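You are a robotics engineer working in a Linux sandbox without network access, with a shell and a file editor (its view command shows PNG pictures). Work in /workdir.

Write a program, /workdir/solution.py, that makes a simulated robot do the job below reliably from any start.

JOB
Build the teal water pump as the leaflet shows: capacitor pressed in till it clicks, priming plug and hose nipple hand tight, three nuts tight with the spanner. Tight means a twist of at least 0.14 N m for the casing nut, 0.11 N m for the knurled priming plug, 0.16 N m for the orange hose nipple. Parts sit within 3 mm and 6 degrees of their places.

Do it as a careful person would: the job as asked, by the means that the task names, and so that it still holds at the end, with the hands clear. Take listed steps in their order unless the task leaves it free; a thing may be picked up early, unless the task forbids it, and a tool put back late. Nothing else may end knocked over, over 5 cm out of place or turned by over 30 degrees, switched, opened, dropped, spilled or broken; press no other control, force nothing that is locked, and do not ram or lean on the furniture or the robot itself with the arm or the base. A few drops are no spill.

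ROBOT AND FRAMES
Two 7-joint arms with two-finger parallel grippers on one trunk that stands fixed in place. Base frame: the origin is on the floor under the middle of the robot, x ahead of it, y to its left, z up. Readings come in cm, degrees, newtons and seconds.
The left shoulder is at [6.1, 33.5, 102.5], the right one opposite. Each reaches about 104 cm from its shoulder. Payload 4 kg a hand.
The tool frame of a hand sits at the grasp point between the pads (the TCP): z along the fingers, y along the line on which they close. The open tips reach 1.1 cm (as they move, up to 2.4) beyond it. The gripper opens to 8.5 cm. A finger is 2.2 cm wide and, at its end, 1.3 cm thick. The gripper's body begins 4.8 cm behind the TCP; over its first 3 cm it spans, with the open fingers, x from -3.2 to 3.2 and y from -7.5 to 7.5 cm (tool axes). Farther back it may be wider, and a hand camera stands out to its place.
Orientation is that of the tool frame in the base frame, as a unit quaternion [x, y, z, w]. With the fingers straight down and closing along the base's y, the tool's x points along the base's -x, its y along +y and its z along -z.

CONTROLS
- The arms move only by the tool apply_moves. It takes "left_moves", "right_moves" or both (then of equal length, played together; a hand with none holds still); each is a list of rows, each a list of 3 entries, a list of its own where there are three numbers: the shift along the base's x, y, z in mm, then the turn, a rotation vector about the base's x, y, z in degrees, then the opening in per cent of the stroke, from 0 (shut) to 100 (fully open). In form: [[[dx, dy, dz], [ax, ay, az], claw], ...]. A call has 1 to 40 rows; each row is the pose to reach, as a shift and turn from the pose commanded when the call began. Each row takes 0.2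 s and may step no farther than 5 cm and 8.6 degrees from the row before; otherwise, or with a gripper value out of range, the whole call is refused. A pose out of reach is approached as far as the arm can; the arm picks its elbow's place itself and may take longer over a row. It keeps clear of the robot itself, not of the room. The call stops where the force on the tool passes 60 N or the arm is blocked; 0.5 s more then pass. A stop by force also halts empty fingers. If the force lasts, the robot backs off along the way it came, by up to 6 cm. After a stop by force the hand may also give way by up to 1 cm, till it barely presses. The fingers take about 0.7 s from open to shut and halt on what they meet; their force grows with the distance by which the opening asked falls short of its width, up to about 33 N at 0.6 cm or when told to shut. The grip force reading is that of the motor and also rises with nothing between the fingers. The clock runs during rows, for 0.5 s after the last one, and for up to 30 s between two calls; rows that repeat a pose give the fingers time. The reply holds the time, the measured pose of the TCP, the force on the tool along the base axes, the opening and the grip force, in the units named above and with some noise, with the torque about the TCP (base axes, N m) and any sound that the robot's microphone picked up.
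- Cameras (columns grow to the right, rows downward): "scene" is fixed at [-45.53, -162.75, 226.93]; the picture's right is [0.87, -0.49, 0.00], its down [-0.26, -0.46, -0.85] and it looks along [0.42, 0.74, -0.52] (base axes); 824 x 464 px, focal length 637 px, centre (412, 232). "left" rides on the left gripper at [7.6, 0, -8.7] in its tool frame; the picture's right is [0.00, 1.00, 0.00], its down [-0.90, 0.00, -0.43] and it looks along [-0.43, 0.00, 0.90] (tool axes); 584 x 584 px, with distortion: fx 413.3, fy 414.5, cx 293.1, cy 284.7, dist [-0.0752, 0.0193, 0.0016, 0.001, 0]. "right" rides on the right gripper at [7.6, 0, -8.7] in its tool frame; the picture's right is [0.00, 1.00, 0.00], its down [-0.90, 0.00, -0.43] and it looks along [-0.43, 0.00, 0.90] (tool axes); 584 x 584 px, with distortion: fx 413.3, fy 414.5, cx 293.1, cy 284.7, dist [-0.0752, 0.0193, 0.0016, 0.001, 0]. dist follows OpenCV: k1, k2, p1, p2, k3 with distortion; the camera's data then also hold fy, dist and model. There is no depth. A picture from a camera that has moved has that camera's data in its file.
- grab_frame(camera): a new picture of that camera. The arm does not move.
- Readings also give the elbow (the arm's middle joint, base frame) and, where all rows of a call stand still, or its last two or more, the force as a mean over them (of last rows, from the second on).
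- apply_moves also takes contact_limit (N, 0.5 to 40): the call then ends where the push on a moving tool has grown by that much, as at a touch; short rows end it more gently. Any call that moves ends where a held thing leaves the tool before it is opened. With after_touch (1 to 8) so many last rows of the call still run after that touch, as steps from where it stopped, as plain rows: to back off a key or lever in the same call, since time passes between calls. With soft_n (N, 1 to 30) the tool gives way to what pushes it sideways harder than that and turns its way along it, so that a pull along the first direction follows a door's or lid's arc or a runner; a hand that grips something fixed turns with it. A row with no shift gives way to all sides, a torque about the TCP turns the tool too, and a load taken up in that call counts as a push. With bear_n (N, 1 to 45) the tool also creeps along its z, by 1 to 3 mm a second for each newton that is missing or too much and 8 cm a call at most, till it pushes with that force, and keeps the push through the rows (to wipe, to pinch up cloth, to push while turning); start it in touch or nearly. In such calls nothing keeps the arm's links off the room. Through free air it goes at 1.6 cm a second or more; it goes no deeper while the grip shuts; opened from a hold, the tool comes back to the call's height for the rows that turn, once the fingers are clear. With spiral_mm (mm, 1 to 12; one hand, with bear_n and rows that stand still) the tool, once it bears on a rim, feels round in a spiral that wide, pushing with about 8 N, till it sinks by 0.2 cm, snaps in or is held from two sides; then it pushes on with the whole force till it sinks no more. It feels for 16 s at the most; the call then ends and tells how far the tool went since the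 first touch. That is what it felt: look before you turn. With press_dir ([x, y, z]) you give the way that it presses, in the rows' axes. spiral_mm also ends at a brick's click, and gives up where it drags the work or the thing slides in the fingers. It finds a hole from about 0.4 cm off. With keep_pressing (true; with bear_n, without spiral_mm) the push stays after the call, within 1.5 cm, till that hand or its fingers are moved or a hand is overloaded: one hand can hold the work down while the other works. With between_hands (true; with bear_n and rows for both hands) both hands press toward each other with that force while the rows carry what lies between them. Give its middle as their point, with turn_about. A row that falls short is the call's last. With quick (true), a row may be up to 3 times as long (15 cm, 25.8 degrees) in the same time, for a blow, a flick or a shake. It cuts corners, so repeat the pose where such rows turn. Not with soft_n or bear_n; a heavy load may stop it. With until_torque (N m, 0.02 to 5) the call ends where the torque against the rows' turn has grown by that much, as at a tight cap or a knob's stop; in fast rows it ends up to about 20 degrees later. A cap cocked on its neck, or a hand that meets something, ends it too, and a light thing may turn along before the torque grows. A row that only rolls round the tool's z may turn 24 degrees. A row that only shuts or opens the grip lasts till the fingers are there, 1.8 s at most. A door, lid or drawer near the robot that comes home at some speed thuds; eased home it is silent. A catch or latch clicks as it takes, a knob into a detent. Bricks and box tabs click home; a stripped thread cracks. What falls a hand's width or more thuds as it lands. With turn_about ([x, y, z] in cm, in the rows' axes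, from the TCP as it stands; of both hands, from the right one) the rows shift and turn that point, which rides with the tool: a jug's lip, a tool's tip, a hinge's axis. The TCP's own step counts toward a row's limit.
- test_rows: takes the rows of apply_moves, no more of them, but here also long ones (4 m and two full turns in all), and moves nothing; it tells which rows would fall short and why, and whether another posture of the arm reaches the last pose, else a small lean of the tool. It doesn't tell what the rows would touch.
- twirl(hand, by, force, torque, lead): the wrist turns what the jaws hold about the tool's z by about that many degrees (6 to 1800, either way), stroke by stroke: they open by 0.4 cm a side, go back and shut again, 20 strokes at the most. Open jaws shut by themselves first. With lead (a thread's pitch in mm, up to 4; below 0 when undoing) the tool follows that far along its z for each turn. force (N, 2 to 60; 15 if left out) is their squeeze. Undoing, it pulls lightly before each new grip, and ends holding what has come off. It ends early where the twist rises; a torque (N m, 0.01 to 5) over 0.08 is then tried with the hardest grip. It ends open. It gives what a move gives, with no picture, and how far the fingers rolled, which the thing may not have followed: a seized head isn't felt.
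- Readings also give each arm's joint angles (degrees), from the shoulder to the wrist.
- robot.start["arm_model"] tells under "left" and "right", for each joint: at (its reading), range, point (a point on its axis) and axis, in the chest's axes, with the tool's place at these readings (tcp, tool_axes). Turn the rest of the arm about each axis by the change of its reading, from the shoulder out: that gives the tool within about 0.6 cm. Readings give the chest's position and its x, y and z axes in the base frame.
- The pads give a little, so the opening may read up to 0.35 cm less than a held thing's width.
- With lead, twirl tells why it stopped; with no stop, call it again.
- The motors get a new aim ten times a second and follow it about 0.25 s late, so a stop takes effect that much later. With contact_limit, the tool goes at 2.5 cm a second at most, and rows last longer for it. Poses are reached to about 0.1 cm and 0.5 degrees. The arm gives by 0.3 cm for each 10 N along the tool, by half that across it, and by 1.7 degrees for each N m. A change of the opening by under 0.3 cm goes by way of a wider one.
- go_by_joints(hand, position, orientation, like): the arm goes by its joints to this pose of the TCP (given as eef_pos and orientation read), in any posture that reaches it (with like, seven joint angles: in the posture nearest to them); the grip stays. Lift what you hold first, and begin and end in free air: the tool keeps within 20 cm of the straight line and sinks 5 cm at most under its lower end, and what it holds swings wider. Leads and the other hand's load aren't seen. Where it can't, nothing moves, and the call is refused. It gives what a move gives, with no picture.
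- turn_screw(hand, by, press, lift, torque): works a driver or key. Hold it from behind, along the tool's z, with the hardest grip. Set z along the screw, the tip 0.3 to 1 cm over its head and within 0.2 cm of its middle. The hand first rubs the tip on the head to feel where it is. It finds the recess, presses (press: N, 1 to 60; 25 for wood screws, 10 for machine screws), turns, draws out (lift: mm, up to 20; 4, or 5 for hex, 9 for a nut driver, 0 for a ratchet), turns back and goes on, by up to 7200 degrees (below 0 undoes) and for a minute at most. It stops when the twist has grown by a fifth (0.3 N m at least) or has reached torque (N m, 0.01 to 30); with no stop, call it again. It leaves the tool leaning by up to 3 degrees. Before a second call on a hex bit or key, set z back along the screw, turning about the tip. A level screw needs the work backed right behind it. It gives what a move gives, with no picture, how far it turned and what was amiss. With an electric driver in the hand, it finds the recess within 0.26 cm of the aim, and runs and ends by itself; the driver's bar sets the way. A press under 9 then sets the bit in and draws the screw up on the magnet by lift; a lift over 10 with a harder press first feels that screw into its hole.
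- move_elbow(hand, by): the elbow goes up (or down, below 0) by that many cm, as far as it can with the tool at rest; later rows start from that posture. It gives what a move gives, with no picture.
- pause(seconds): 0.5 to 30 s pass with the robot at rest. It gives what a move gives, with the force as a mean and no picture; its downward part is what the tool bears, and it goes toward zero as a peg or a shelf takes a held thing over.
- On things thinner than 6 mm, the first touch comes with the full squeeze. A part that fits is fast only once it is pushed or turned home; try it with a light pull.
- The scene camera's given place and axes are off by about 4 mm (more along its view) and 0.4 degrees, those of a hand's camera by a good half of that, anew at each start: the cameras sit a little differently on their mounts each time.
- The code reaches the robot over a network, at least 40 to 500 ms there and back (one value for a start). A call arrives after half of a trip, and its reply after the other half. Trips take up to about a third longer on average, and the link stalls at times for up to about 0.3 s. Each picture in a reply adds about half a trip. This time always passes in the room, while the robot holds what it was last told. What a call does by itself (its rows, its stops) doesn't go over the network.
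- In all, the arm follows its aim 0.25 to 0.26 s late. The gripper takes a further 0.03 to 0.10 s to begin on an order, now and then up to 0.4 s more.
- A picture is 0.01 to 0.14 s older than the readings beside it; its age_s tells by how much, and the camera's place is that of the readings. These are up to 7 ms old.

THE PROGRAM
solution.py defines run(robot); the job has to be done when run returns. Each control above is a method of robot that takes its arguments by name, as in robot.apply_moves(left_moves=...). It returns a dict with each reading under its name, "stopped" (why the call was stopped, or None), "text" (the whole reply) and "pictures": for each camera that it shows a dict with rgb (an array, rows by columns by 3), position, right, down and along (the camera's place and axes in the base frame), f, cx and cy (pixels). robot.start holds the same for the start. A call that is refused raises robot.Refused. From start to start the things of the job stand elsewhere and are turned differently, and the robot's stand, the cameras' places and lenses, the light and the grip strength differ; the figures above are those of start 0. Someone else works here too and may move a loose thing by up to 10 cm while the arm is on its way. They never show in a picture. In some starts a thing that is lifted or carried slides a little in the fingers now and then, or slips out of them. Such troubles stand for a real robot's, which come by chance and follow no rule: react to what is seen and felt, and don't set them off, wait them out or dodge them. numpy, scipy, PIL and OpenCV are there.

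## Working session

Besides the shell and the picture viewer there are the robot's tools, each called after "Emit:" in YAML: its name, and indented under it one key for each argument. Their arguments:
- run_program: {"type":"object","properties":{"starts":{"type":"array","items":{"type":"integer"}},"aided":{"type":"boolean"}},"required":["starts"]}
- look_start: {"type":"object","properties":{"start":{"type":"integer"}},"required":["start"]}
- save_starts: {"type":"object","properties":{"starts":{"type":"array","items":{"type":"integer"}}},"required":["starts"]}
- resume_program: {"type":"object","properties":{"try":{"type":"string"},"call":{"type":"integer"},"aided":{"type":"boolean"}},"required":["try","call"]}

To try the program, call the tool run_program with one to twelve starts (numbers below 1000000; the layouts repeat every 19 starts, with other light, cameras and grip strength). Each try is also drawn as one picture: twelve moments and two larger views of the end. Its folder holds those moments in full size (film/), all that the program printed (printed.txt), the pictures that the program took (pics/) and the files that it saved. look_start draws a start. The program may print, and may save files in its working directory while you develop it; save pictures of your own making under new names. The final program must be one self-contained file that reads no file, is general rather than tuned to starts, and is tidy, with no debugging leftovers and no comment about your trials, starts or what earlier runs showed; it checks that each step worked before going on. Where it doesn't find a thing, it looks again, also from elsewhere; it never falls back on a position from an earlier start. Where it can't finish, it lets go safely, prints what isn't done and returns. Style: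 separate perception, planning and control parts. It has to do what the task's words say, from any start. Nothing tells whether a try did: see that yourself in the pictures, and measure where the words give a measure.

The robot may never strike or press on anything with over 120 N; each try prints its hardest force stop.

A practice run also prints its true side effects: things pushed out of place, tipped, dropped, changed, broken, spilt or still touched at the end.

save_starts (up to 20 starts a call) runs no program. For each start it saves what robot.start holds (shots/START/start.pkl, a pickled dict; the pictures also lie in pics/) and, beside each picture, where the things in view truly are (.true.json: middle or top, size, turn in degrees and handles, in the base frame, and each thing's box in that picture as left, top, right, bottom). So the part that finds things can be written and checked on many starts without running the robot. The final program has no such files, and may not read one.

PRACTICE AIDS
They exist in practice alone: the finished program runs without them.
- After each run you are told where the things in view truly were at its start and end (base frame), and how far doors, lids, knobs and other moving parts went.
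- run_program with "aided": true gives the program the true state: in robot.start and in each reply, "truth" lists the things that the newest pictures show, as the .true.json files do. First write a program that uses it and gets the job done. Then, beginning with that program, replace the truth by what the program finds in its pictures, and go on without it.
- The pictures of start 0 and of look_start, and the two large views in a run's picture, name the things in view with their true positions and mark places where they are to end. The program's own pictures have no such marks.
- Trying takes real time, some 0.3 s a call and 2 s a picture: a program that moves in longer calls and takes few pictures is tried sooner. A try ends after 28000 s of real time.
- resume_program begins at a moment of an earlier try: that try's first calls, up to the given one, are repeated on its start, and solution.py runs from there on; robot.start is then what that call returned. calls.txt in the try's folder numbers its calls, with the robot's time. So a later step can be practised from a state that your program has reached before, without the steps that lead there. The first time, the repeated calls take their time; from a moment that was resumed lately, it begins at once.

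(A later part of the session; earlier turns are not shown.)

```bash
cd /workdir; cat dev/src/30_percept.py
```

```text
# ======================================================================================
# Perception
# ======================================================================================

def edge_field(image):
    """Edges as ridges of height about 1, their direction doubled so that polarity drops out."""
    smooth = cv2.GaussianBlur(image, (0, 0), 0.7)
    gx, gy = (cv2.Sobel(smooth, cv2.CV_32F, *order, scale=1 / 8) for order in ((1, 0), (0, 1)))
    xx, yy, xy = (gx * gx).sum(2), (gy * gy).sum(2), (gx * gy).sum(2)
    peak = cv2.GaussianBlur(cv2.dilate(xx + yy, np.ones((3, 3))), (0, 0), 1.0)
    return np.dstack([xx - yy, 2 * xy]) / (peak + 30.0)[..., None]


def sample(image, pixels):
    grid = np.clip(pixels, -9, 9999).astype(np.float32).reshape(-1, pixels.shape[-2], 2)
    return cv2.remap(image, grid, None, cv2.INTER_LINEAR).reshape(*pixels.shape[:-1], -1)


class View:
    """A picture of the hand camera with the camera's place."""

    def __init__(self, picture, tool, width, mount):
        self.rgb = picture["rgb"]
        self.matrix = np.array([[picture["f"], 0, picture["cx"]],
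                                [0, picture.get("fy", picture["f"]), picture["cy"]], [0, 0, 1.0]])
        self.dist = np.array(picture.get("dist", np.zeros(5)), float)
        axes = np.array([picture["right"], picture["down"], picture["along"]]).T
        self.given = frame(picture["position"], Rotation.from_matrix(axes).as_matrix())
        self.tool, self.width = tool, width
        self.correct(mount)
        self.fields = {}
        self.white = self.cast()

    def correct(self, mount):
        self.pose = self.given @ mount
        self.eye = self.pose[:3, 3]
        self.clear = self.clear_of_fingers()

    def clear_of_fingers(self):
        mask = np.ones(self.rgb.shape[:2], np.float32)
        for box in finger_boxes(self.width):
            self.paint(mask, place(self.tool, box_points(box)), 0)
        mask[-42:] = 0
        return mask

    def paint(self, mask, points, value):
        cv2.fillConvexPoly(mask, cv2.convexHull(self.project(points).round().astype(np.int32)), value)

    def masked(self, points, clear):
        """The same view with the patch round some points hidden or uncovered."""
        view = copy.copy(self)
        view.clear, view.fields = self.clear.copy(), {}
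        view.paint(view.clear, points, float(clear))
        return view

    def cast(self):
        """The picture's colour cast, from the grey fingers."""
        fingers = self.rgb[cv2.erode(1 - self.clear, np.ones((15, 15))) > 0][::7].astype(float) + 1
        return np.median(fingers / fingers[:, 1:2], axis=0)

    def project(self, points):
        local = (points - self.eye) @ self.pose[:3, :3]
        depth = np.maximum(local[..., 2], 0.5)
        x, y = np.clip(local[..., 0] / depth, -1.5, 1.5), np.clip(local[..., 1] / depth, -1.5, 1.5)
        k1, k2, p1, p2, k3 = self.dist
        r2 = x * x + y * y
        gain = 1 + r2 * (k1 + r2 * (k2 + r2 * k3))
        u = x * gain + 2 * p1 * x * y + p2 * (r2 + 2 * x * x)
        v = y * gain + p1 * (r2 + 2 * y * y) + 2 * p2 * x * y
        return np.stack([u * self.matrix[0, 0] + self.matrix[0, 2],
                         v * self.matrix[1, 1] + self.matrix[1, 2]], -1)

    def rays(self, pixels):
        """Directions of pixels in the camera's axes."""
        flat = cv2.undistortPoints(np.reshape(pixels, (-1, 1, 2)).astype(float), self.matrix, self.dist)
        return np.c_[flat[:, 0], np.ones(len(flat))]

    def pixels_per_cm(self, point):
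        return self.matrix[0, 0] / np.linalg.norm(point - self.eye)

    def edges(self, blur=0):
        """The edge field, blurred by so many pixels, and the finger mask as a third layer."""
        if blur not in self.fields:
            if blur:
                edges = cv2.GaussianBlur(self.edges()[..., :2], (0, 0), blur) * np.hypot(1, blur * 0.8)
            else:
                edges = edge_field(self.rgb.astype(np.float32)) * self.clear[..., None]
            self.fields[blur] = np.dstack([edges, self.clear]).astype(np.float32)
        return self.fields[blur]

    def plan(self, xs, ys, z):
        """The picture as seen on a level plane, with its mask; rows go with x, columns with y."""
        grid = np.stack(np.broadcast_arrays(xs[:, None], ys[None, :], z), -1)
        pixels = self.project(grid)
        return sample(self.rgb, pixels).astype(np.float32), sample(self.clear, pixels)[..., 0]


def calibrate(views):
    """The camera's true place on its mount, from features that several views share."""
    sift = cv2.SIFT_create(contrastThreshold=0.015, enable_precise_upscale=True)
    features = []
    for view in views:
        grey = cv2.cvtColor(view.rgb, cv2.COLOR_RGB2GRAY)
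        mask = cv2.erode(view.clear, np.ones((15, 15))).astype(np.uint8)
        points, descriptors = sift.detectAndCompute(grey, mask)
        features.append((view.rays([p.pt for p in points]), descriptors))
    pairs = []
    for (i, (rays_i, desc_i)), (j, (rays_j, desc_j)) in itertools.combinations(enumerate(features), 2):
        for best, second in cv2.BFMatcher().knnMatch(desc_i, desc_j, k=2):
            if best.distance < 0.75 * second.distance:
                pairs.append((i, j, rays_i[best.queryIdx], rays_j[best.trainIdx]))
    if len(pairs) < 100:
        raise Failed("too few features to calibrate the hand camera")
    first, second, rays_a, rays_b = (np.array(column) for column in zip(*pairs))
    given = np.array([view.given for view in views])

    def mount_of(x):
        return frame(x[:3], Rotation.from_rotvec(x[3:], degrees=True).as_matrix())

    def misses(x):
        poses = given @ mount_of(x)
        a = np.einsum("nij,nj->ni", poses[first, :3, :3], rays_a)
        b = np.einsum("nij,nj->ni", poses[second, :3, :3], rays_b)
        base = poses[second, :3, 3] - poses[first, :3, 3]
        spread = np.sqrt((np.cross(base, a) ** 2).sum(1) + (np.cross(base, b) ** 2).sum(1))
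        return np.r_[views[0].matrix[0, 0] * (np.cross(a, b) * base).sum(1) / spread, x]

    x = np.zeros(6)
    for scale in (3.0, 1.0, 0.4):
        x = least_squares(misses, x, loss="cauchy", f_scale=scale).x
    return mount_of(x)


def agreement(views, outline, poses, blur=0.0):
    """How well the outline lies on the pictures' edges at each pose: about 0 to 1."""
    poses = np.reshape(poses, (-1, 4, 4))
    total, weight = np.zeros(len(poses)), np.zeros(len(poses))
    for view in views:
        points, tangents = outline.seen_from(place(inverse(poses[0]), view.eye))
        axes = poses[:, :3, :3].transpose(0, 2, 1)
        world = points @ axes + poses[:, None, :3, 3]
        pixels = view.project(world)
        along = view.project(world + 0.01 * tangents @ axes) - pixels
        u, v = along[..., 0], along[..., 1]
        level = min(6, int(round(blur * view.pixels_per_cm(poses[0, :3, 3]))))
        found = sample(view.edges(level), pixels)
        match = (found[..., 0] * (v * v - u * u) - found[..., 1] * 2 * u * v) / (u * u + v * v + 1e-12)
        total += match.mean(1)
        weight += found[..., 2].mean(1)
    return total / np.maximum(weight, 0.6)


def refine(views, outline, pose, spread, pull=0.0, axes=np.eye(3)):
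    """Fits an outline near a pose.

    spread: how far it may be off along and about the axes, six numbers.
    pull: how strongly the fit is drawn back to the given pose.
    """
    rng = np.random.default_rng(0)
    spread = np.array(spread, float)
    centre = place(pose, outline.seen_from(UP + 99)[0].mean(0))
    free = spread > 0
    mean, scatter = np.zeros(free.sum()), np.eye(free.sum()) * 0.5
    count = 40 * free.sum()

    def poses_of(steps):
        full = np.zeros((len(steps), 6))
        full[:, free] = steps * spread[free]
        rotations = Rotation.from_rotvec(full[:, 3:] @ axes.T, degrees=True).as_matrix()
        poses = np.tile(np.eye(4), (len(steps), 1, 1))
        poses[:, :3, :3] = rotations @ pose[:3, :3]
        poses[:, :3, 3] = centre + rotations @ (pose[:3, 3] - centre) + full[:, :3] @ axes.T
        return poses

    for blur in (0.3, 0.2, 0.12, 0.06, 0.04, 0.0, 0.0, 0.0, 0.0, 0.0):
        steps = mean + rng.standard_normal((count, len(mean))) @ scatter.T
        steps[0] = mean
        scores = agreement(views, outline, poses_of(steps), blur * min(0.6, spread[:3].max()))
        scores -= pull * (steps ** 2).sum(1)
        elite = steps[np.argsort(-scores)[:count // 8]]
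        mean = elite.mean(0)
        scatter = np.linalg.cholesky(0.85 * np.atleast_2d(np.cov(elite.T)) + 0.15 * scatter @ scatter.T)
    best = poses_of(mean[None])[0]
    return best, float(agreement(views, outline, best)[0])


def best_yaw(views, outline, pose, period, blur=0.1):
    options = [turned(pose, a, pose[:3, 3], pose[:3, 2]) for a in np.arange(-period / 2, period / 2, 1.0)]
    return options[int(np.argmax(agreement(views, Outline(outline.points, outline.tangents), options, blur)))]


def colour_share(views, part, pose):
    """The share of the part's faces that show its colour; glare counts as half."""
    if not part.spots:
        return 1.0
    points = place(pose, np.vstack([ring(r, z).points for r, z in part.spots]))
    shares = []
    for view in views:
        pixels = view.project(points)
        seen = sample(view.clear, pixels)[:, 0] > 0.9
        if seen.sum() < 5:
            continue
        r, g, b = ((sample(view.rgb, pixels)[seen] + 1.0) / view.white).T
        level = np.median(view.rgb[:340:8, ::8])
        neutral = (r < 1.35 * b) & (g < 1.35 * r)
        tests = {"grey": neutral, "white": neutral & (g > 1.2 * level),
                 "black": (r < 1.5 * b) & (g < 1.4 * r) & (g < 1.1 * level),
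                 "red": r > 1.3 * g, "teal": g > 1.3 * r, "brass": (g > 1.25 * b) & (r / g < 1.12 + 0.12 * g / b)}
        shares.append(np.maximum(tests[part.colour], 0.5 * (g > 235)).mean())
    return float(np.mean(shares)) if shares else 0.0


def circle_peaks(views, part, foot, area, count):
    """Places in an area (x from, x to, y from, y to) where the part's circles show."""
    step = 0.1 if part.radius < 2.5 else 0.15
    pad = max(r for r, _ in part.circles) + 0.5
    xs, ys = (np.arange(low - pad, high + pad, step) for low, high in (area[:2], area[2:]))
    total, weight = np.zeros((2, len(xs), len(ys)), np.float32)
    for view in views:
        plans = {}
        for radius, z in part.circles:
            key = round(z / 0.3)
            if key not in plans:
                image, clear = view.plan(xs, ys, foot + z)
                clear = cv2.erode(clear, np.ones((5, 5)))
                plans[key] = edge_field(image) * clear[..., None], clear
            edges, clear = plans[key]
            half = int(radius / step) + 4
            row, column = np.mgrid[-half:half + 1, -half:half + 1] * step
            band = np.exp(-0.5 * ((np.hypot(row, column) - radius) / (0.7 * step)) ** 2)
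            band /= band.sum()
            angle = 2 * np.arctan2(row, column)
            total += cv2.filter2D(edges[..., 0], -1, band * np.cos(angle))
            total += cv2.filter2D(edges[..., 1], -1, band * np.sin(angle))
            weight += cv2.filter2D(clear, -1, band)
    score = total / (weight + 0.5 * len(part.circles))
    inside = (((xs >= area[0]) & (xs <= area[1]))[:, None] & (ys >= area[2]) & (ys <= area[3]))
    peaks = np.argwhere((score == maximum_filter(score, 7)) & inside)
    peaks = peaks[np.argsort(-score[tuple(peaks.T)])[:count]]
    return [np.array([xs[i], ys[j], foot]) for i, j in peaks]


def showing(views, point, count):
    """The views that show a point best."""
    seen = [view for view in views if sample(view.clear, view.project(point[None]))[0, 0] > 0.5]
    return sorted(seen, key=lambda view: -unit(view.eye - point)[2] * view.pixels_per_cm(point))[:count]


def detect(views, part, foot, area, taken=(), count=6, rise=0.0):
    """Upright poses of a part in an area with their scores, the best first.

    taken: (pose, radius) of places that belong to other things.
    rise: how far the height of its foot is in doubt.
    """
    found = []
    spots = [spot for spot in circle_peaks(views, part, foot, area, 8 * count)
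             if all(gap(frame(spot), pose) > radius for pose, radius in taken)
             and colour_share(views, part, frame(spot)) > 0.3]
    for spot in spots[:count]:
        near = showing(views, spot + UP * part.circles[0][1], 4)
        if not near:
            continue
        pose = frame(spot)
        if part.period:
            pose = best_yaw(near, part.outline, pose, part.period)
        spin = min(10.0, 12.0 / part.radius) if part.period else 0.0
        pose, score = refine(near, part.outline, pose, (0.2, 0.2, rise, 0, 0, spin))
        if all(gap(pose, other) > part.radius for other, _ in found):
            found.append((pose, score * min(1.0, 0.4 + colour_share(near, part, pose))))
    return sorted(found, key=lambda item: -item[1])


def around(pose, reach):
    return pose[0, 3] - reach, pose[0, 3] + reach, pose[1, 3] - reach, pose[1, 3] + reach


def in_hand(view, part, held):
    """The pose of a held part in the tool's frame, and its score; it may have slid between the pads."""
    expected, axes = view.tool @ held, view.tool[:3, :3]
    if part is ROTOR:
        view = view.masked(place(expected, ring(0.9, part.height).points), clear=True)
    spread = (0.15, 0.15, 0.12, 1, 1.5, 4.0 if part.period else 0.0)
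    outline = part.outline + part.skirt
    pose, score = refine([view], outline, expected, spread, 0.01, axes)
    pads = place(view.tool, [0, 0, tip_reach(view.width) - 0.8])
    slides = np.array(list(itertools.product(np.arange(-0.3, 0.31, 0.1), np.arange(-0.6, 3.01, 0.1))))
    pitches = np.arange(-16, 17, 2.0)
    options = np.repeat([[turned(expected, pitch, pads, axes[:, 1]) for pitch in pitches]], len(slides), 0)
    options[..., :3, 3] += (slides @ np.array([axes[:, 0], -UP]))[:, None]
    options, doubts = options.reshape(-1, 4, 4), np.tile(0.006 * np.abs(pitches), len(slides))
    for index in np.argsort(doubts - agreement([view], outline, options, 0.05))[:3]:
        slid, better = refine([view], outline, options[index], spread, 0.01, axes)
        if better - doubts[index] > score + 0.1:
            pose, score = slid, better - doubts[index] - 0.1
    return inverse(view.tool) @ pose, score


def past(view, part, held):
    """The view without what a held part covers."""
    points = part.outline.points
    return view if part is GASKET else view.masked(place(view.tool @ held, np.r_[points, points * [1, 1, 0]]), False)


def with_flat_found(view, pose):
    """The impeller's pose turned so that its model's flat lies where its bore is filled in."""
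    patch = np.array([[x, y, 1.45] for x in (-0.2, 0, 0.2) for y in (-0.54, -0.6)])
    options = [turned(pose, a, pose[:3, 3]) for a in range(0, 360, 60)]
    light = [sample(view.rgb, view.project(place(option, patch)))[:, :2].mean() for option in options]
    edge = agreement([view], path([(-0.4, -0.48, 1.42), (0.4, -0.48, 1.42)], 0.08), options, 0.03)
    return options[int(np.argmax(light / np.max(light) + edge))]


def shaft_flat(views, rotor):
    """The direction of the flat on the shaft's end."""
    fits = [refine(views, SHAFT_END, turned(rotor, a, rotor[:3, 3]), (0.15, 0.15, 0, 0, 0, 25))
            for a in range(0, 360, 40)]
    return yaw_of(max(fits, key=lambda fit: fit[1])[0])


def sight_ring(view, spanner, stud):
    """The spanner's pose, the end of the stud that shows through its ring, and the turn of the nut."""
    spanner = refine([view], SPANNER_RING, spanner, (0.15, 0.15, 0.1, 0, 0, 0), 0.01)[0]
    end, score = refine([view], STUD_END, frame(stud), (0.3, 0.3, 0, 0, 0, 0))
    if score < 0.45:
        return None
    yaws = np.arange(0, 60, 2.0)
    nuts = [upright(end[:3, 3] - UP * (STUD_TOP - NUT_FOOT), yaw) for yaw in yaws]
    wave = agreement([view], hexagon(1.3, 0.3), nuts, 0.02) @ np.exp(6j * np.radians(yaws))
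    return spanner, end[:3, 3], float(np.angle(wave, deg=True) / 6)
```

```bash
cd /workdir; cat dev/src/40_plan.py dev/src/50_arm.py
```

```text
# ======================================================================================
# Planning
# ======================================================================================

CAMERA_AT = np.array([7.6, 0.0, -8.7])
CAMERA_LOOK = unit([-0.43, 0.0, 0.903])
LEVEL_TILT = 25.5           # at this lean of the hand its camera looks straight down
HAND_BODY = ((-3.8, 3.8), (-3.8, 3.8), (-14.0, -4.8))
HAND_CAMERA = ((5.0, 10.0), (-2.2, 2.2), (-11.5, -7.5))
WRIST_BACK = 30.95
WRIST_REACH = 72.3


def view_pose(target, distance, yaw=0.0, tilt=LEVEL_TILT):
    """The hand's pose from which its camera looks at a point."""
    axes = hand_axes(yaw, tilt)
    return frame(target - axes @ (distance * CAMERA_LOOK + CAMERA_AT), axes)


@dataclass
class Grip:
    """Where the fingers take a part: its width there, and the height of the tips' lowest corner."""
    width: float
    low: float
    tilt: float = 0.0
    depth: float = 0.4      # how far behind the tips the pads cross the part's axis
    spare: float = 1.6      # how much wider the fingers open to reach round it
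    offset: tuple = (0, 0)  # of the fingers from the part's axis: toward the camera, and to the left
    yaw: float = 0.0        # of the hand on the part
    period: float = 0.0     # the turn after which the same grip fits again; 0 for any

    def pose(self, foot, yaw, tilt=None):
        tilt = self.tilt if tilt is None else tilt
        axes = hand_axes(yaw, tilt)
        height = self.low + self.depth * np.cos(np.radians(tilt)) + 1.1 * np.sin(np.radians(abs(tilt)))
        point = foot + turn(UP, yaw) @ [*self.offset, height]
        return frame(point - axes[:, 2] * (tip_reach(self.width) - self.depth), axes)

    def yaws(self, pose):
        if not self.period:
            return np.arange(-90.0, 91.0, 5.0)
        return wrap(yaw_of(pose) + self.yaw + np.arange(0, 360, self.period))


@dataclass
class Seat:
    """Where a part goes, in the housing's frame."""
    part: Part
    grip: Grip
    foot: np.ndarray        # where its foot ends
    entry: float            # the height of its foot where it begins to go on
    period: float = 0.0     # the turn after which it fits again; 0 for any
    look: Part = None       # how the pump looks from then on, if that changes
    reach: float = 0.0      # if not 0, the height down to which its foot is carried
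    slack: float = 0.3      # how far short of that it may stop
    twist: float = 0.0      # for a screwed fitting, the torque to give it


CUP_GRIP = Grip(3.68, 3.9, 28, 0.95, 1.8)
SPANNER_GRIP = Grip(1.35, -0.3, spare=1.05, offset=(-7.6, 0), yaw=180, period=360)

CAPACITOR_SEAT = Seat(CAPACITOR, Grip(3.0, 3.1, 25, 1.1), CUP * [1, 1, 0] + UP * 4.3, CUP[2])
ROTOR_SEAT = Seat(ROTOR, Grip(1.2, 9.4, 28, 1.6, 2.0), UP * 3.0, 9.8)
BEARING_SEAT = Seat(BEARING, Grip(3.2, 0.15), UP * 11.2, SHAFT_TOP)
SHIELD_SEAT = Seat(SHIELD, Grip(4.15, 2.13), UP * 10.8, SHAFT_TOP, 120, SHIELDED)
GASKET_SEAT = Seat(GASKET, Grip(1.0, -0.45, spare=0.7, offset=(0, -4.0), yaw=-90, period=360),
                   UP * 12.4, 13.9, look=GASKETED, reach=14.15)
SEAL_SEAT = Seat(SEAL, Grip(2.4, 0.3), UP * 13.4, SHAFT_TOP)
IMPELLER_SEAT = Seat(IMPELLER, Grip(5.85, 0.08, spare=1.35, yaw=-6.5, period=60), UP * 14.8, SHAFT_TOP, 360)
CASING_SEAT = Seat(CASING, Grip(3.5, 4.55, 22, 0.55), UP * 12.58, STUD_TOP + 0.15, 360, CLOSED)
PLUG_SEAT = Seat(PLUG, Grip(2.2, 1.05), PLUG_PORT + UP * 11.8, 17.55, reach=17.3, slack=0.17, twist=0.17)
NIPPLE_SEAT = Seat(NIPPLE, Grip(3.3, 1.2), NIPPLE_PORT + UP * 11.78, 18.75, reach=18.45, slack=0.17, twist=0.23)

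NUT_FOOT = 13.58
NUT_SEATS = {angle: Seat(NUT, Grip(1.3, 0.1, spare=1.0, period=60), polar(STUD_CIRCLE, angle, NUT_FOOT),
                         STUD_TOP, 180, reach=14.33, slack=0.22) for angle in STUD_ANGLES}
NUT_OFFSET = 0.6            # the pads stand this far outward of a nut that they turn, to clear the casing
NUT_STROKE = 60.0
NUT_STROKES = 36            # from the start of the thread to the seat
NUT_SHUT, NUT_LOOSE = 0.9, 1.9
NUT_TWIST = 0.26
SPANNER_PLAY = 12.0         # how far the spanner turns on a nut that is already tight
SPANNER_ROOM = {0.0: (-80, 112), 120.0: (-112, 112), -120.0: (-112, 80)}   # from a stud's outward line
FITTING_LEAD = 0.17

STACKING_PLACE = upright((73.5, 30.3, 0), 0.0)
SCREWING_PLACE = upright((69.9, 36.5, 0), -66.0)
PARKING_PLACE = np.array([52.0, 30.0, 28.0])
TOW_PIVOT = np.array([1.7, 0.0, 0.0])
TOW_TURN = 36.0


def clearance(pose, opening, obstacles):
    """How far the hand stays from things given as points with all below them solid."""
    boxes = [*finger_boxes(opening), HAND_BODY, HAND_CAMERA]
    hand = place(pose, np.vstack([box_points(box, 4) for box in boxes]))
    apart = hand[:, None] - obstacles[np.linalg.norm((obstacles - pose[:3, 3])[:, :2], axis=1) < 14]
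    return float(np.maximum(np.linalg.norm(apart[..., :2], axis=2), apart[..., 2]).min(initial=9.0))


def choose_grasp(kinematics, grip, pose, obstacles, goal=None, period=0.0, shun=()):
    """The hand's yaw and lean for taking a part, so that it can also be brought to a goal.

    shun: yaws at which the fingers have met something.
    """
    foot, options = pose[:3, 3], []
    heading = kinematics.heading(foot) if period else max(0.0, kinematics.heading(foot))
    for lean in (0, 6, 12, 20):
        tilt = grip.tilt + lean
        for yaw in grip.yaws(pose):
            grasp = grip.pose(foot, yaw, tilt)
            poses = [raised(grasp, 4)]
            cost = 2000 * lean + wrap(yaw - heading * bool(tilt)) ** 2
            if goal is not None and period:
                carried = upright(goal[:3, 3], yaw_of(pose) + wrap(yaw_of(goal) - yaw_of(pose), period))
                poses.append(raised(carried @ inverse(pose) @ grasp, 3))
                cost += yaw_of(poses[1]) ** 2
            if all(kinematics.reaches(p) and abs(yaw_of(p)) < 125 for p in poses):
                cost += 1e5 * max(0.0, 0.6 - clearance(grasp, grip.width + grip.spare, obstacles))
                cost += 1e4 * sum(abs(wrap(yaw - other, 180)) < 30 for other in shun)
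                options.append((cost, yaw, tilt))
        if options and min(options)[0] < 2000 * (lean + 6):
            break
    if not options:
        raise Failed("it lies out of the arm's reach")
    return min(options)[1:]


def standoff(pose, distance):
    """A pose short of another from which the camera sees past the held part."""
    yaw = yaw_of(pose)
    back = shifted(pose, polar(-distance, yaw, 1.5))
    return turned(back, -15 if lean_of(pose) > 168 else 0, back[:3, 3], polar(1, yaw + 90))


def arc(pose, centre, start, end, rows, opening):
    """Waypoints that turn the hand about an upright axis."""
    return [(turned(pose, start + (end - start) * (k + 1) / rows, centre), opening) for k in range(rows)]


def nut_hand(centre, outward):
    """The hand's pose at the start of a stroke on a nut, with its tips just over the casing's ear."""
    grip = Grip(1.3, NUT_FOOT + 0.16, offset=(NUT_OFFSET if abs(wrap(outward)) < 90 else -NUT_OFFSET, 0))
    return grip.pose(centre, wrap(outward, 180) + NUT_STROKE / 2)


def nut_stroke(start, centre, done=0.0, rows=3):
    """Waypoints that turn a nut, with a light push onto its thread."""
    return arc(raised(start, -0.04), centre, -done, -NUT_STROKE, rows, NUT_SHUT)


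def nut_regrip(start, centre):
    """Waypoints that open the fingers, turn them back and shut them on the next pair of flats."""
    back = arc(start, centre, -NUT_STROKE, 0, 3, NUT_LOOSE)
    return [(nut_stroke(start, centre)[-1][0], NUT_LOOSE), *back, back[-1], (start, NUT_SHUT)]


def tow_path(start, goal):
    """Poses of the pump while it is drawn by its cup like a trailer: swivel, roll, swivel."""
    goal = upright([*goal[:2, 3], start[2, 3]], yaw_of(goal))
    first, last = place(start, TOW_PIVOT), place(goal, TOW_PIVOT)
    heading = yaw_of(start) + wrap(bearing_of(first - last) - yaw_of(start), 180)
    corners = [start, goal]
    if abs(place(inverse(start), last)[1]) > 1.6:
        corners[1:1] = [upright(pivot - turn(UP, heading) @ TOW_PIVOT, heading) for pivot in (first, last)]
    poses = []
    for a, b in zip(corners, corners[1:]):
        count = 1 + int(np.linalg.norm(place(b, CUP) - place(a, CUP)) / 0.5)
        poses += [between(a, b, (k + 1) / count) for k in range(count)]
    return list(itertools.takewhile(lambda p: abs(wrap(yaw_of(p) - yaw_of(start))) <= TOW_TURN, poses))[:37]


def stands_at(pump, goal):
    """Whether the pump stands near enough to a working place."""
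    x, y = (pump - goal)[:2, 3]
    return -0.8 < x < 0.7 and abs(y) < 2.2 and abs(wrap(yaw_of(pump) - yaw_of(goal))) < 5.5


def spanner_sweep(kinematics, pump, angle):
    """The directions of the handle, first and last, between which a nut can be turned."""
    outward = yaw_of(pump) + angle
    centre = place(pump, polar(STUD_CIRCLE, angle, STUD_TOP + 1.0))
    low, high = SPANNER_ROOM[angle]
    runs = [[]]
    for handle in outward + np.arange(high, low - 1, -2.0):
        pose = SPANNER_GRIP.pose(centre, handle + 180)
        if kinematics.reaches(pose) and abs(yaw_of(pose)) < 106:
            runs[-1].append(handle)
        elif runs[-1]:
            runs.append([])
    handles = max(runs, key=len)
    if len(handles) < 31:
        raise Failed("there is no room for the spanner")
    sweeps = [(handles[k], handles[min(k + 35, len(handles) - 1)]) for k in range(max(1, len(handles) - 35))]
    return min(sweeps, key=lambda sweep: abs(wrap(np.mean(sweep) + 180)))


def between(start, end, share):
    rotation = Rotation.from_rotvec(turn_between(start, end) * share, degrees=True).as_matrix()
    return frame(start[:3, 3] + share * (end[:3, 3] - start[:3, 3]), rotation @ start[:3, :3])


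class Kinematics:
    """The arm's chain of joints, to choose postures with the elbow up and inboard."""

    def __init__(self, model, chest):
        self.rest, self.range = np.array(model["at"]), np.array(model["range"])
        self.points, self.axes = np.array(model["point"]) + chest, unit(model["axis"])
        self.tool = frame(np.array(model["tcp"]) + chest, np.array(model["tool_axes"]).T)
        self.shoulder = self.points[1]

    def forward(self, angles):
        rotations = Rotation.from_rotvec(self.axes * (angles - self.rest)[:, None], degrees=True).as_matrix()
        link, points, axes = np.eye(4), [], []
        for point, axis, rotation in zip(self.points, self.axes, rotations):
            points.append(place(link, point))
            axes.append(link[:3, :3] @ axis)
            link = link @ frame(point - rotation @ point, rotation)
        return link @ self.tool, np.array(points), np.array(axes)

    def correction(self, angles, pose, joints):
        """The least change of some joints that brings the tool to a pose, and the miss before it."""
        tool, points, axes = self.forward(angles)
        miss = np.r_[pose[:3, 3] - tool[:3, 3], 30 * np.radians(turn_between(tool, pose))]
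        jacobian = np.c_[np.cross(axes, tool[:3, 3] - points), 30 * axes].T * joints
        step = np.degrees(jacobian.T @ np.linalg.solve(jacobian @ jacobian.T + 2 * np.eye(6), miss))
        return step * min(1, 20 / (np.abs(step).max() + 1e-9)), np.abs(miss).max()

    def solve(self, pose, swivel):
        angles = np.array([0, 45, swivel, 60, 0, 60, np.clip(-yaw_of(pose), -165, 165)], float)
        for _ in range(80):
            step, miss = self.correction(angles, pose, np.arange(7) != 2)
            if miss < 0.05:
                return angles
            angles = np.clip(angles + step, self.range[:, 0] + 2, self.range[:, 1] - 2)
        return None

    def elbow_swing(self, angles, poses):
        """How far the elbow gets outboard of the shoulder while the tool goes through the poses."""
        here, points, _ = self.forward(angles)
        widest = points[3, 1]
        for pose in poses:
            count = 1 + int(np.linalg.norm(turn_between(here, pose)) / 5 + np.linalg.norm((pose - here)[:3, 3]) / 2)
            for k in range(count):
                angles = angles + self.correction(angles, between(here, pose, (k + 1) / count), 1)[0]
            here = pose
            widest = max(widest, self.forward(angles)[1][3, 1])
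        return widest - self.shoulder[1]

    def posture(self, pose, ahead=()):
        """Joint angles for a pose that keep the elbow inboard, also through the poses ahead."""
        for swivel in range(10, 80, 10):
            angles = self.solve(pose, swivel)
            if angles is not None and self.elbow_swing(angles, ahead) < 3.0:
                return angles
        return None

    def stretch(self, pose):
        return float(np.linalg.norm(place(pose, [0, 0, -WRIST_BACK]) - self.shoulder))

    def reaches(self, pose):
        return self.stretch(pose) < WRIST_REACH

    def heading(self, point):
        return bearing_of(point - self.shoulder)

    def within_reach(self, pose):
        """The pose, drawn toward the shoulder on its level as far as needed."""
        while not self.reaches(pose):
            pose = shifted(pose, polar(-0.2, self.heading(pose[:3, 3])))
        return pose


# ======================================================================================
# Control
# ======================================================================================

STROKE = 8.5
ELBOW_ROOM = 8.0


class Arm:
    """The left arm, moved by absolute poses."""

    def __init__(self, robot):
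        self.robot = robot
        self.kinematics = Kinematics(robot.start["arm_model"]["left"],
                                     np.array(robot.start["chest position"]))
        self.mount = np.eye(4)
        self.opening = STROKE
        self.heard = ""
        self.load = 0.0
        self.read(robot.start)
        self.aim = self.pose

    def read(self, reply):
        self.reply = reply
        self.pose = frame(reply["left_eef_pos"], Rotation.from_quat(reply["left_orientation"]).as_matrix())
        self.width = reply["left_width"]
        self.angles = np.array(reply["left_joint angles"])
        self.force = np.array(reply.get("left_mean force", reply["left_force"]))
        self.torque = np.array(reply["left_wrist_torque"])
        self.stopped = reply["stopped"]
        self.heard += reply["text"]
        return self.stopped

    def call(self, control, goal=None, **arguments):
        """Runs a control, keeps track of the commanded pose, and notices a lost load."""
        stopped = self.read(getattr(self.robot, control)(**arguments))
        if goal is not None and stopped and "row's line" in stopped:
            way = goal[:3, 3] - self.aim[:3, 3]
            share = (self.pose - self.aim)[:3, 3] @ way / max(way @ way, 1e-9)
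            self.aim = between(self.aim, goal, np.clip(share, 0, 1))
        elif goal is not None and not stopped and np.linalg.norm((goal - self.pose)[:3, 3]) < 1.0:
            self.aim = goal
        elif control != "pause":
            self.aim = self.pose
        if self.load and (self.width < 0.6 * self.load or "left the tool" in (stopped or "")):
            self.load = 0.0
            raise Dropped("it slipped out of the fingers")
        return stopped

    def play(self, steps, **options):
        """Runs rows given as (shift, turn, opening) from the commanded pose."""
        rows = [[[float(v) for v in np.multiply(shift, 10)], [float(v) for v in rotation],
                 float(np.clip(100 * opening / STROKE, 0, 100))] for shift, rotation, opening in steps]
        poses = [frame(self.aim[:3, 3] + shift,
                       Rotation.from_rotvec(rotation, degrees=True).as_matrix() @ self.aim[:3, :3])
                 for shift, rotation, _ in steps]
        room = max(ELBOW_ROOM, self.kinematics.elbow_swing(self.angles, []) + 2)
        if self.kinematics.elbow_swing(self.angles, poses) > room:
            raise Failed("the elbow would swing out too far")
        self.opening = steps[-1][2]
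        return self.call("apply_moves", poses[-1], left_moves=rows, **options)

    def step(self, shift=(0, 0, 0), rotation=(0, 0, 0), pace=3.0, spin=6.0, hold=0, opening=None, **options):
        """Shifts and turns the hand in a straight line, by at most pace and spin a row."""
        shift, rotation = np.array(shift, float), np.array(rotation, float)
        opening = self.opening if opening is None else opening
        count = int(np.ceil(max(np.linalg.norm(shift) / pace, np.linalg.norm(rotation) / spin, 1e-6)))
        count = min(count, 40 - hold)
        shares = [min(1, (k + 1) / count) for k in range(count + hold)]
        return self.play([(shift * s, rotation * s, opening) for s in shares], **options)

    def move(self, pose, **options):
        return self.step(pose[:3, 3] - self.aim[:3, 3], turn_between(self.aim, pose), **options)

    def follow(self, waypoints, **options):
        """Runs through (pose, opening) pairs, one to a row."""
        return self.play([(pose[:3, 3] - self.aim[:3, 3], turn_between(self.aim, pose), opening)
                          for pose, opening in waypoints], **options)

    def orbit(self, centre, angle, hold=0):
        """Turns the hand about an upright axis."""
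        waypoints = arc(self.aim, centre, 0, angle, 1 + int(abs(angle) / 6), self.opening)
        return self.follow(waypoints + waypoints[-1:] * hold)

    def settle(self, pose, within=0.04, tries=6):
        """Moves to a pose and works off the error that the joints' friction leaves."""
        self.move(pose, pace=1.5, hold=3)
        for _ in range(tries):
            miss, twist = pose[:3, 3] - self.pose[:3, 3], turn_between(self.pose, pose)
            if self.stopped or (np.linalg.norm(miss * [1, 1, 0.5]) < within and np.linalg.norm(twist) < 0.4):
                break
            self.step(0.6 * miss, twist if np.linalg.norm(twist) > 0.3 else 0 * twist, hold=3)

    def swing(self, pose, ahead=()):
        """Goes to a pose in free air by the joints, which also renews the posture."""
        angles = self.kinematics.posture(pose, ahead)
        if angles is None:
            raise Failed("a place is out of the arm's reach")
        if self.call("go_by_joints", pose, hand="left", position=pose[:3, 3].tolist(), like=angles.tolist(),
                     orientation=Rotation.from_matrix(pose[:3, :3]).as_quat().tolist()):
            raise Failed("the arm met something on its way")

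    def travel(self, pose, clear, ahead=()):
        """Goes up to the clear height, across, and down to the pose."""
        def aloft(at):
            return self.kinematics.within_reach(raised(at, max(0.0, clear - at[2, 3])))

        if self.pose[2, 3] < clear - 0.5:
            self.move(aloft(self.pose))
        self.swing(aloft(pose), [pose, *ahead])
        if np.linalg.norm(self.pose[:3, 3] - pose[:3, 3]) > 0.3:
            self.move(pose, pace=0.5, contact_limit=12)
        if self.stopped:
            raise Failed("the hand met something on its way")

    def lower(self, depth, force, pace=0.1):
        """Goes straight down; tells whether it touched something."""
        return self.step(-UP * depth, pace=pace, contact_limit=force)

    def feel(self, force):
        """Presses down, feels round in a small spiral for the way in, and pushes on."""
        row = [[0, 0, 0], [0, 0, 0], 100 * self.opening / STROKE]
        self.call("apply_moves", left_moves=[row] * 3, bear_n=force, spiral_mm=2.5, press_dir=[0, 0, -1])

    def grip(self, opening):
        self.load = 0.0
        self.step(opening=opening, hold=1)
        return self.width

    def twist(self, centre):
        """The torque with which the hand turns a thing clockwise about an upright axis."""
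        return float(self.torque[2] + np.cross(self.pose[:3, 3] - centre, self.force)[2] / 100)

    def wait(self, seconds=0.5):
        self.call("pause", seconds=seconds)

    def look(self):
        self.wait()
        picture = self.robot.grab_frame(camera="left")["pictures"]["left"]
        return View(picture, self.pose, self.width, self.mount)
```

```bash
cd /workdir; sed -n 1,330p dev/src/60_job.py
```

```text
# ======================================================================================
# The job
# ======================================================================================

BENCH_GUESS = 74.0
WORK_AREA = (46.0, 91.0, -4.0, 62.0)
LEVEL_VIEWS = ((54, 42, 36, 0, 25), (70, 44, 36, 0, 25), (68, 14, 36, 0, 25), (52, 14, 32, 0, 25))
SLANTED_VIEWS = ((66, 24, 37, -65, 15), (60, 30, 37, 0, 0), (66, 30, 37, 60, 15), (76, 32, 34, 0, 55))
LOOSE = (HOUSING, CASING, SHIELD, GASKET, IMPELLER, ROTOR, SPANNER, BEARING, NIPPLE, CAPACITOR, SEAL, PLUG)
LIKELY = 0.3                # an outline's score that confirms a thing where it is expected


@dataclass(eq=False)
class Thing:
    """A loose part: where it was last seen lying and, while it is carried, its pose in the hand."""
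    part: Part
    pose: np.ndarray = None
    held: np.ndarray = None
    near: np.ndarray = None     # where it was lost from sight
    home: np.ndarray = None     # where it was first taken from
    shun: tuple = ()            # yaws of the hand at which the fingers met something beside it


class Job:
    def __init__(self, robot):
        self.arm = Arm(robot)
        self.bench = BENCH_GUESS
        self.things = [Thing(part) for part in (*LOOSE, NUT, NUT, NUT)]
        self.pump = None
        self.look = HOUSING             # how the pump looks by now
        self.height = ROTOR.rest + ROTOR.height
        self.carried = None
        self.key = 0.0                  # the turn of the shaft's flat in the housing
        self.strokes = 0                # made on the nut in work
        self.spanner_turns = []

    # ---------------------------------------------------------------- finding things

    def thing(self, part):
        return next(thing for thing in self.things if thing.part is part)

    def clear(self, hang=2.6):
        """The height at which the tool passes over everything with so much hanging below it."""
        return self.bench + self.height + 1.5 + hang

    def sweep(self, stations):
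        views = []
        for x, y, distance, yaw, tilt in stations:
            pose = view_pose(np.array([x, y, self.bench]), distance, yaw, tilt)
            self.arm.travel(self.arm.kinematics.within_reach(pose), self.clear())
            views.append(self.arm.look())
        return views

    def taken(self, thing):
        places = [(other.pose, other.part.radius) for other in self.things
                  if other is not thing and other.pose is not None]
        return places + ([] if self.pump is None else [(self.pump, 5.0)])

    def obstacles(self, thing):
        """Points on top of everything but one thing."""
        others = [(other.part, other.pose) for other in self.things if other is not thing and other.pose is not None]
        others += [(self.look, self.pump), (CAPACITOR, self.pump @ frame(CAPACITOR_SEAT.foot))]
        return np.vstack([place(pose, part.outline.points) for part, pose in others])

    def survey(self):
        """Calibrates the camera and finds the bench and the parts on it."""
        arm = self.arm
        arm.robot.go_by_joints(hand="right", position=[37, -35, 108], orientation=[0, 1, 0, 0])
        level = self.sweep(LEVEL_VIEWS)
        arm.mount = calibrate(level + self.sweep(SLANTED_VIEWS))
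        for view in level:
            view.correct(arm.mount)
        heights = []
        for thing in self.things:
            found = detect(level, thing.part, self.bench + thing.part.rest, WORK_AREA, self.taken(thing), rise=0.3)
            if found and found[0][1] > thing.part.sure:
                thing.pose = found[0][0]
                heights.append(thing.pose[2, 3] - thing.part.rest)
        if not heights:
            raise Failed("no part of the pump is to be seen")
        self.bench = float(np.median(heights))
        for thing in self.things:
            if thing.pose is not None:
                thing.pose[2, 3] = self.bench + thing.part.rest
        housing = self.thing(HOUSING)
        if housing.pose is None:
            self.search(housing)
        self.pump = housing.pose
        self.things.remove(housing)

    def find_in(self, views, thing, area):
        """Looks for a thing on its holder and on the bare bench."""
        found = [item for rest in {thing.part.rest, 0.0}
                 for item in detect(views, thing.part, self.bench + rest, area, self.taken(thing))]
        pose, score = max(found, key=lambda item: item[1], default=(None, 0.0))
        if score > thing.part.sure:
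            thing.pose = pose
        return score > thing.part.sure

    def search(self, thing):
        """Looks for a thing round where it was lost, then all over the bench from above and from the sides."""
        arm = self.arm
        arm.grip(STROKE)
        if thing.near is not None:
            pose = view_pose(np.r_[thing.near[:2, 3], self.bench], 28)
            arm.travel(arm.kinematics.within_reach(pose), self.clear())
            if self.find_in([arm.look()], thing, around(thing.near, 13.0)):
                return
        for stations in (LEVEL_VIEWS, SLANTED_VIEWS):
            if self.find_in(self.sweep(stations), thing, WORK_AREA):
                return
        raise Failed(f"the {thing.part.name} is not to be found")

    def lose(self, thing, near):
        thing.pose, thing.near, thing.shun = None, near, ()

    def spot(self, thing):
        """Renews a thing's pose from close by."""
        view, was, part = self.arm.look(), thing.pose, thing.part
        found = detect([view], part, was[2, 3], around(was, 1.0), count=2)
        if found and found[0][1] > LIKELY:
            pose = found[0][0]
            spin = wrap(yaw_of(pose) - yaw_of(was), part.period) if part.period else 0.0
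            thing.pose = upright(pose[:3, 3], yaw_of(was) + spin)
            if gap(pose, was) < 0.6:
                return view
        else:
            self.lose(thing, was)
        raise Failed("it was not where it had been")

    def sight_pump(self, view):
        """Renews the pump's pose from a picture; if it isn't where it was, finds it anew."""
        if self.carried:
            view = past(view, self.carried.part, self.carried.held)
        pose, score = refine([view], self.look.outline, self.pump, (0.4, 0.4, 0, 0, 0, 3))
        if score < LIKELY:
            self.find_pump()
            raise Failed("the pump was not where it had been")
        self.pump = pose

    def find_pump(self):
        arm = self.arm
        for yaw, distance in ((0, 22), (-30, 28), (30, 28)):
            pose = view_pose(self.pump[:3, 3] + UP * self.height, distance, yaw)
            if self.carried:
                pose = shifted(pose, polar(-8.0, yaw))
            arm.travel(arm.kinematics.within_reach(pose), self.clear(self.hang()))
            view = arm.look()
            found = detect([view], self.look, self.bench, around(self.pump, 13.0), count=3)
            if found and found[0][1] > LIKELY:
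                pose = found[0][0]
                options = [turned(pose, a, pose[:3, 3]) for a in np.arange(0, 360, self.look.period)]
                pose = min(options, key=lambda option: abs(wrap(yaw_of(option) - yaw_of(self.pump))))
                self.pump = refine([view], self.look.outline, pose, (0.3, 0.3, 0, 0, 0, 2))[0]
                return
        raise Failed("the pump is not to be found")

    def overview(self):
        """A picture of the pump from straight above, between the open fingers."""
        pose = view_pose(self.pump[:3, 3] + UP * self.height, 17, yaw_of(self.pump) / 2)
        self.arm.travel(pose, self.clear())
        self.arm.grip(STROKE)
        return self.arm.look()

    # ---------------------------------------------------------------- handling

    def hang(self):
        """How far below the tool point the fingers or their load reach."""
        return max(2.6, -(self.arm.pose[:3, :3] @ self.carried.held[:3, 3])[2]) if self.carried else 2.6

    def fetch(self, thing, grip, goal=None, period=0.0):
        """Takes a thing up from where it lies, with a grip that will also do at a goal."""
        arm, part = self.arm, thing.part
        if thing.pose is None:
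            self.search(thing)
        if part is IMPELLER:
            self.find_flat(thing)
        if abs(thing.pose[2, 3] - self.bench - part.rest) > 0.2:
            grip = replace(grip, low=max(grip.low, 0.05))
        yaw, tilt = choose_grasp(arm.kinematics, grip, thing.pose, self.obstacles(thing), goal, period, thing.shun)
        if not part.period:
            thing.pose = upright(thing.pose[:3, 3], yaw - grip.yaw)
        on_part = inverse(thing.pose) @ grip.pose(thing.pose[:3, 3], yaw, tilt)
        above = max(0.0, part.height - grip.low) + 0.8
        arm.travel(arm.kinematics.within_reach(raised(thing.pose @ on_part, above + 2.7)), self.clear(),
                   [thing.pose @ on_part])
        arm.grip(grip.width + grip.spare)
        self.spot(thing)
        grasp = thing.pose @ on_part
        arm.move(raised(grasp, above), pace=0.5, contact_limit=6)
        if arm.stopped or arm.move(grasp, pace=0.25, contact_limit=5) or arm.pose[2, 3] > grasp[2, 3] + 0.25:
            thing.shun += (yaw,)
            raise Failed("the fingers met something")
        arm.settle(grasp, 0.06, 2)
        if abs(arm.grip(0.0) - grip.width) > 0.4:
            arm.grip(grip.width + grip.spare)
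            raise Failed("the fingers did not close on it")
        thing.held, self.carried, arm.load = inverse(arm.pose) @ thing.pose, thing, arm.width
        if thing.home is None:
            thing.home = thing.pose
        arm.step(UP * 3.0, pace=1.0)
        self.check_hold(arm.look())

    def check_hold(self, view):
        thing = self.carried
        held, score = in_hand(view, thing.part, thing.held)
        if score > 0.2:
            thing.held = held

    def holding(self, pose):
        """The hand's pose that gives the carried thing this pose."""
        return pose @ inverse(self.carried.held)

    def foot_height(self):
        """Of the carried thing, over the bench."""
        return (self.arm.pose @ self.carried.held)[2, 3] - self.bench

    def release(self):
        self.carried = None
        self.arm.grip(self.arm.width + 0.7)

    def part_with(self):
        """Notes that the carried thing is no longer in the hand, and where that was."""
        self.lose(self.carried, self.arm.pose @ self.carried.held)
        self.carried, self.arm.load = None, 0.0

    def withdraw(self):
        """Takes the hand straight up, off whatever it is at."""
        arm = self.arm
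        rise = np.clip(self.clear(self.hang()) - arm.pose[2, 3], 0.0, 25.0)
        if rise > 0.5:
            arm.move(arm.kinematics.within_reach(raised(arm.aim, min(rise, 4.0))), pace=1.5)

    def put_back(self):
        """Sets the carried thing down where it was first taken from."""
        arm, thing = self.arm, self.carried
        arm.travel(arm.kinematics.within_reach(self.holding(raised(thing.home, 3.0))), self.clear(self.hang()))
        self.check_hold(arm.look())
        arm.settle(self.holding(raised(thing.home, 1.2)), 0.06, 3)
        arm.lower(1.2 if thing.part is SPANNER else 1.5, 5)
        self.release()
        thing.pose = thing.home
        self.withdraw()

    def attempt(self, label, action, *arguments, tries=7):
        """Runs a step, and again after a mishap; every other time with a fresh grip."""
        for count in range(tries):
            try:
                if count:
                    self.withdraw()
                    if self.carried and count % 2 == 0:
                        self.put_back()
                return action(*arguments)
            except (Failed, self.arm.robot.Refused) as trouble:
                print(f"{label}: {trouble}")
                if isinstance(trouble, Dropped):
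                    self.part_with()
        raise Failed(label)

    # ---------------------------------------------------------------- moving the pump

    def tow(self, goal):
        """Draws the pump by its cup to where the hand can work on it from straight above."""
        arm = self.arm
        for _ in range(5):
            if stands_at(self.pump, goal):
                return
            if self.carried:
                self.put_back()
            route = tow_path(self.pump, goal)
            lag = np.clip(-0.15 * (yaw_of(self.pump) + yaw_of(route[-1])), -15, 15)

            def at_cup(pump):
                return CUP_GRIP.pose(place(pump, CUP * [1, 1, 0]), yaw_of(pump) + lag)

            ahead = [at_cup(pump) for pump in (self.pump, *route[::4], route[-1])]
            arm.travel(ahead[0] @ frame((0, 0, -7)), self.clear(), ahead)
            arm.grip(CUP_GRIP.width + CUP_GRIP.spare)
            self.sight_pump(arm.look())
            route = tow_path(self.pump, goal)
            if arm.move(at_cup(self.pump), pace=0.5, contact_limit=10):
                raise Failed("the fingers met something at the cup")
            if abs(arm.grip(0.0) - CUP_GRIP.width) < 0.4:
                arm.follow([(at_cup(pump), 0.0) for pump in route + route[-1:] * 2])
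                self.pump = route[-1]
            arm.grip(CUP_GRIP.width + CUP_GRIP.spare)
            self.find_pump()
        raise Failed("the pump doesn't follow to its working place")

    # ---------------------------------------------------------------- stacking

    def bring(self, seat, key):
        """Carries a part over its seat; gives its pose there for a height of its foot.

        key: its turn in the housing, if that matters.
        """
        arm, part = self.arm, seat.part
        yaw = yaw_of(arm.pose @ self.carried.held)
        if seat.period:
            in_fingers = yaw - yaw_of(arm.pose)
            yaw = in_fingers + wrap(yaw_of(self.pump) + key - in_fingers, seat.period)
        else:
            yaw = np.clip(yaw, -20, 20)
        yaw -= yaw_of(self.pump)

        def above(height):
            return self.pump @ upright([*seat.foot[:2], height], yaw)

        passing = self.height + 0.8
        ahead = [self.holding(above(passing)), self.holding(above(seat.foot[2]))]
        if self.look is CLOSED:
            self.find_pump()
            arm.travel(self.holding(above(seat.entry + 2.5)), self.clear(self.hang()), ahead[1:])
        else:
            arm.travel(standoff(ahead[0], 5.0 + part.radius), self.clear(self.hang()), ahead)
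            view = arm.look()
            self.sight_pump(view)
            self.check_hold(view)
            arm.move(self.holding(above(passing)))
        view = arm.look()
        self.check_hold(view)
        if part is NUT:
            self.sight_stud(view, above(STUD_TOP))
        return above

    def set_on(self, seat, key=0.0):
        """Brings the carried part to the pump and lowers it into its seat."""
        arm, above = self.arm, self.bring(seat, key)
        depth = seat.reach or seat.foot[2]
        arm.move(self.holding(above(seat.entry + 1.0)), pace=1.5)
```

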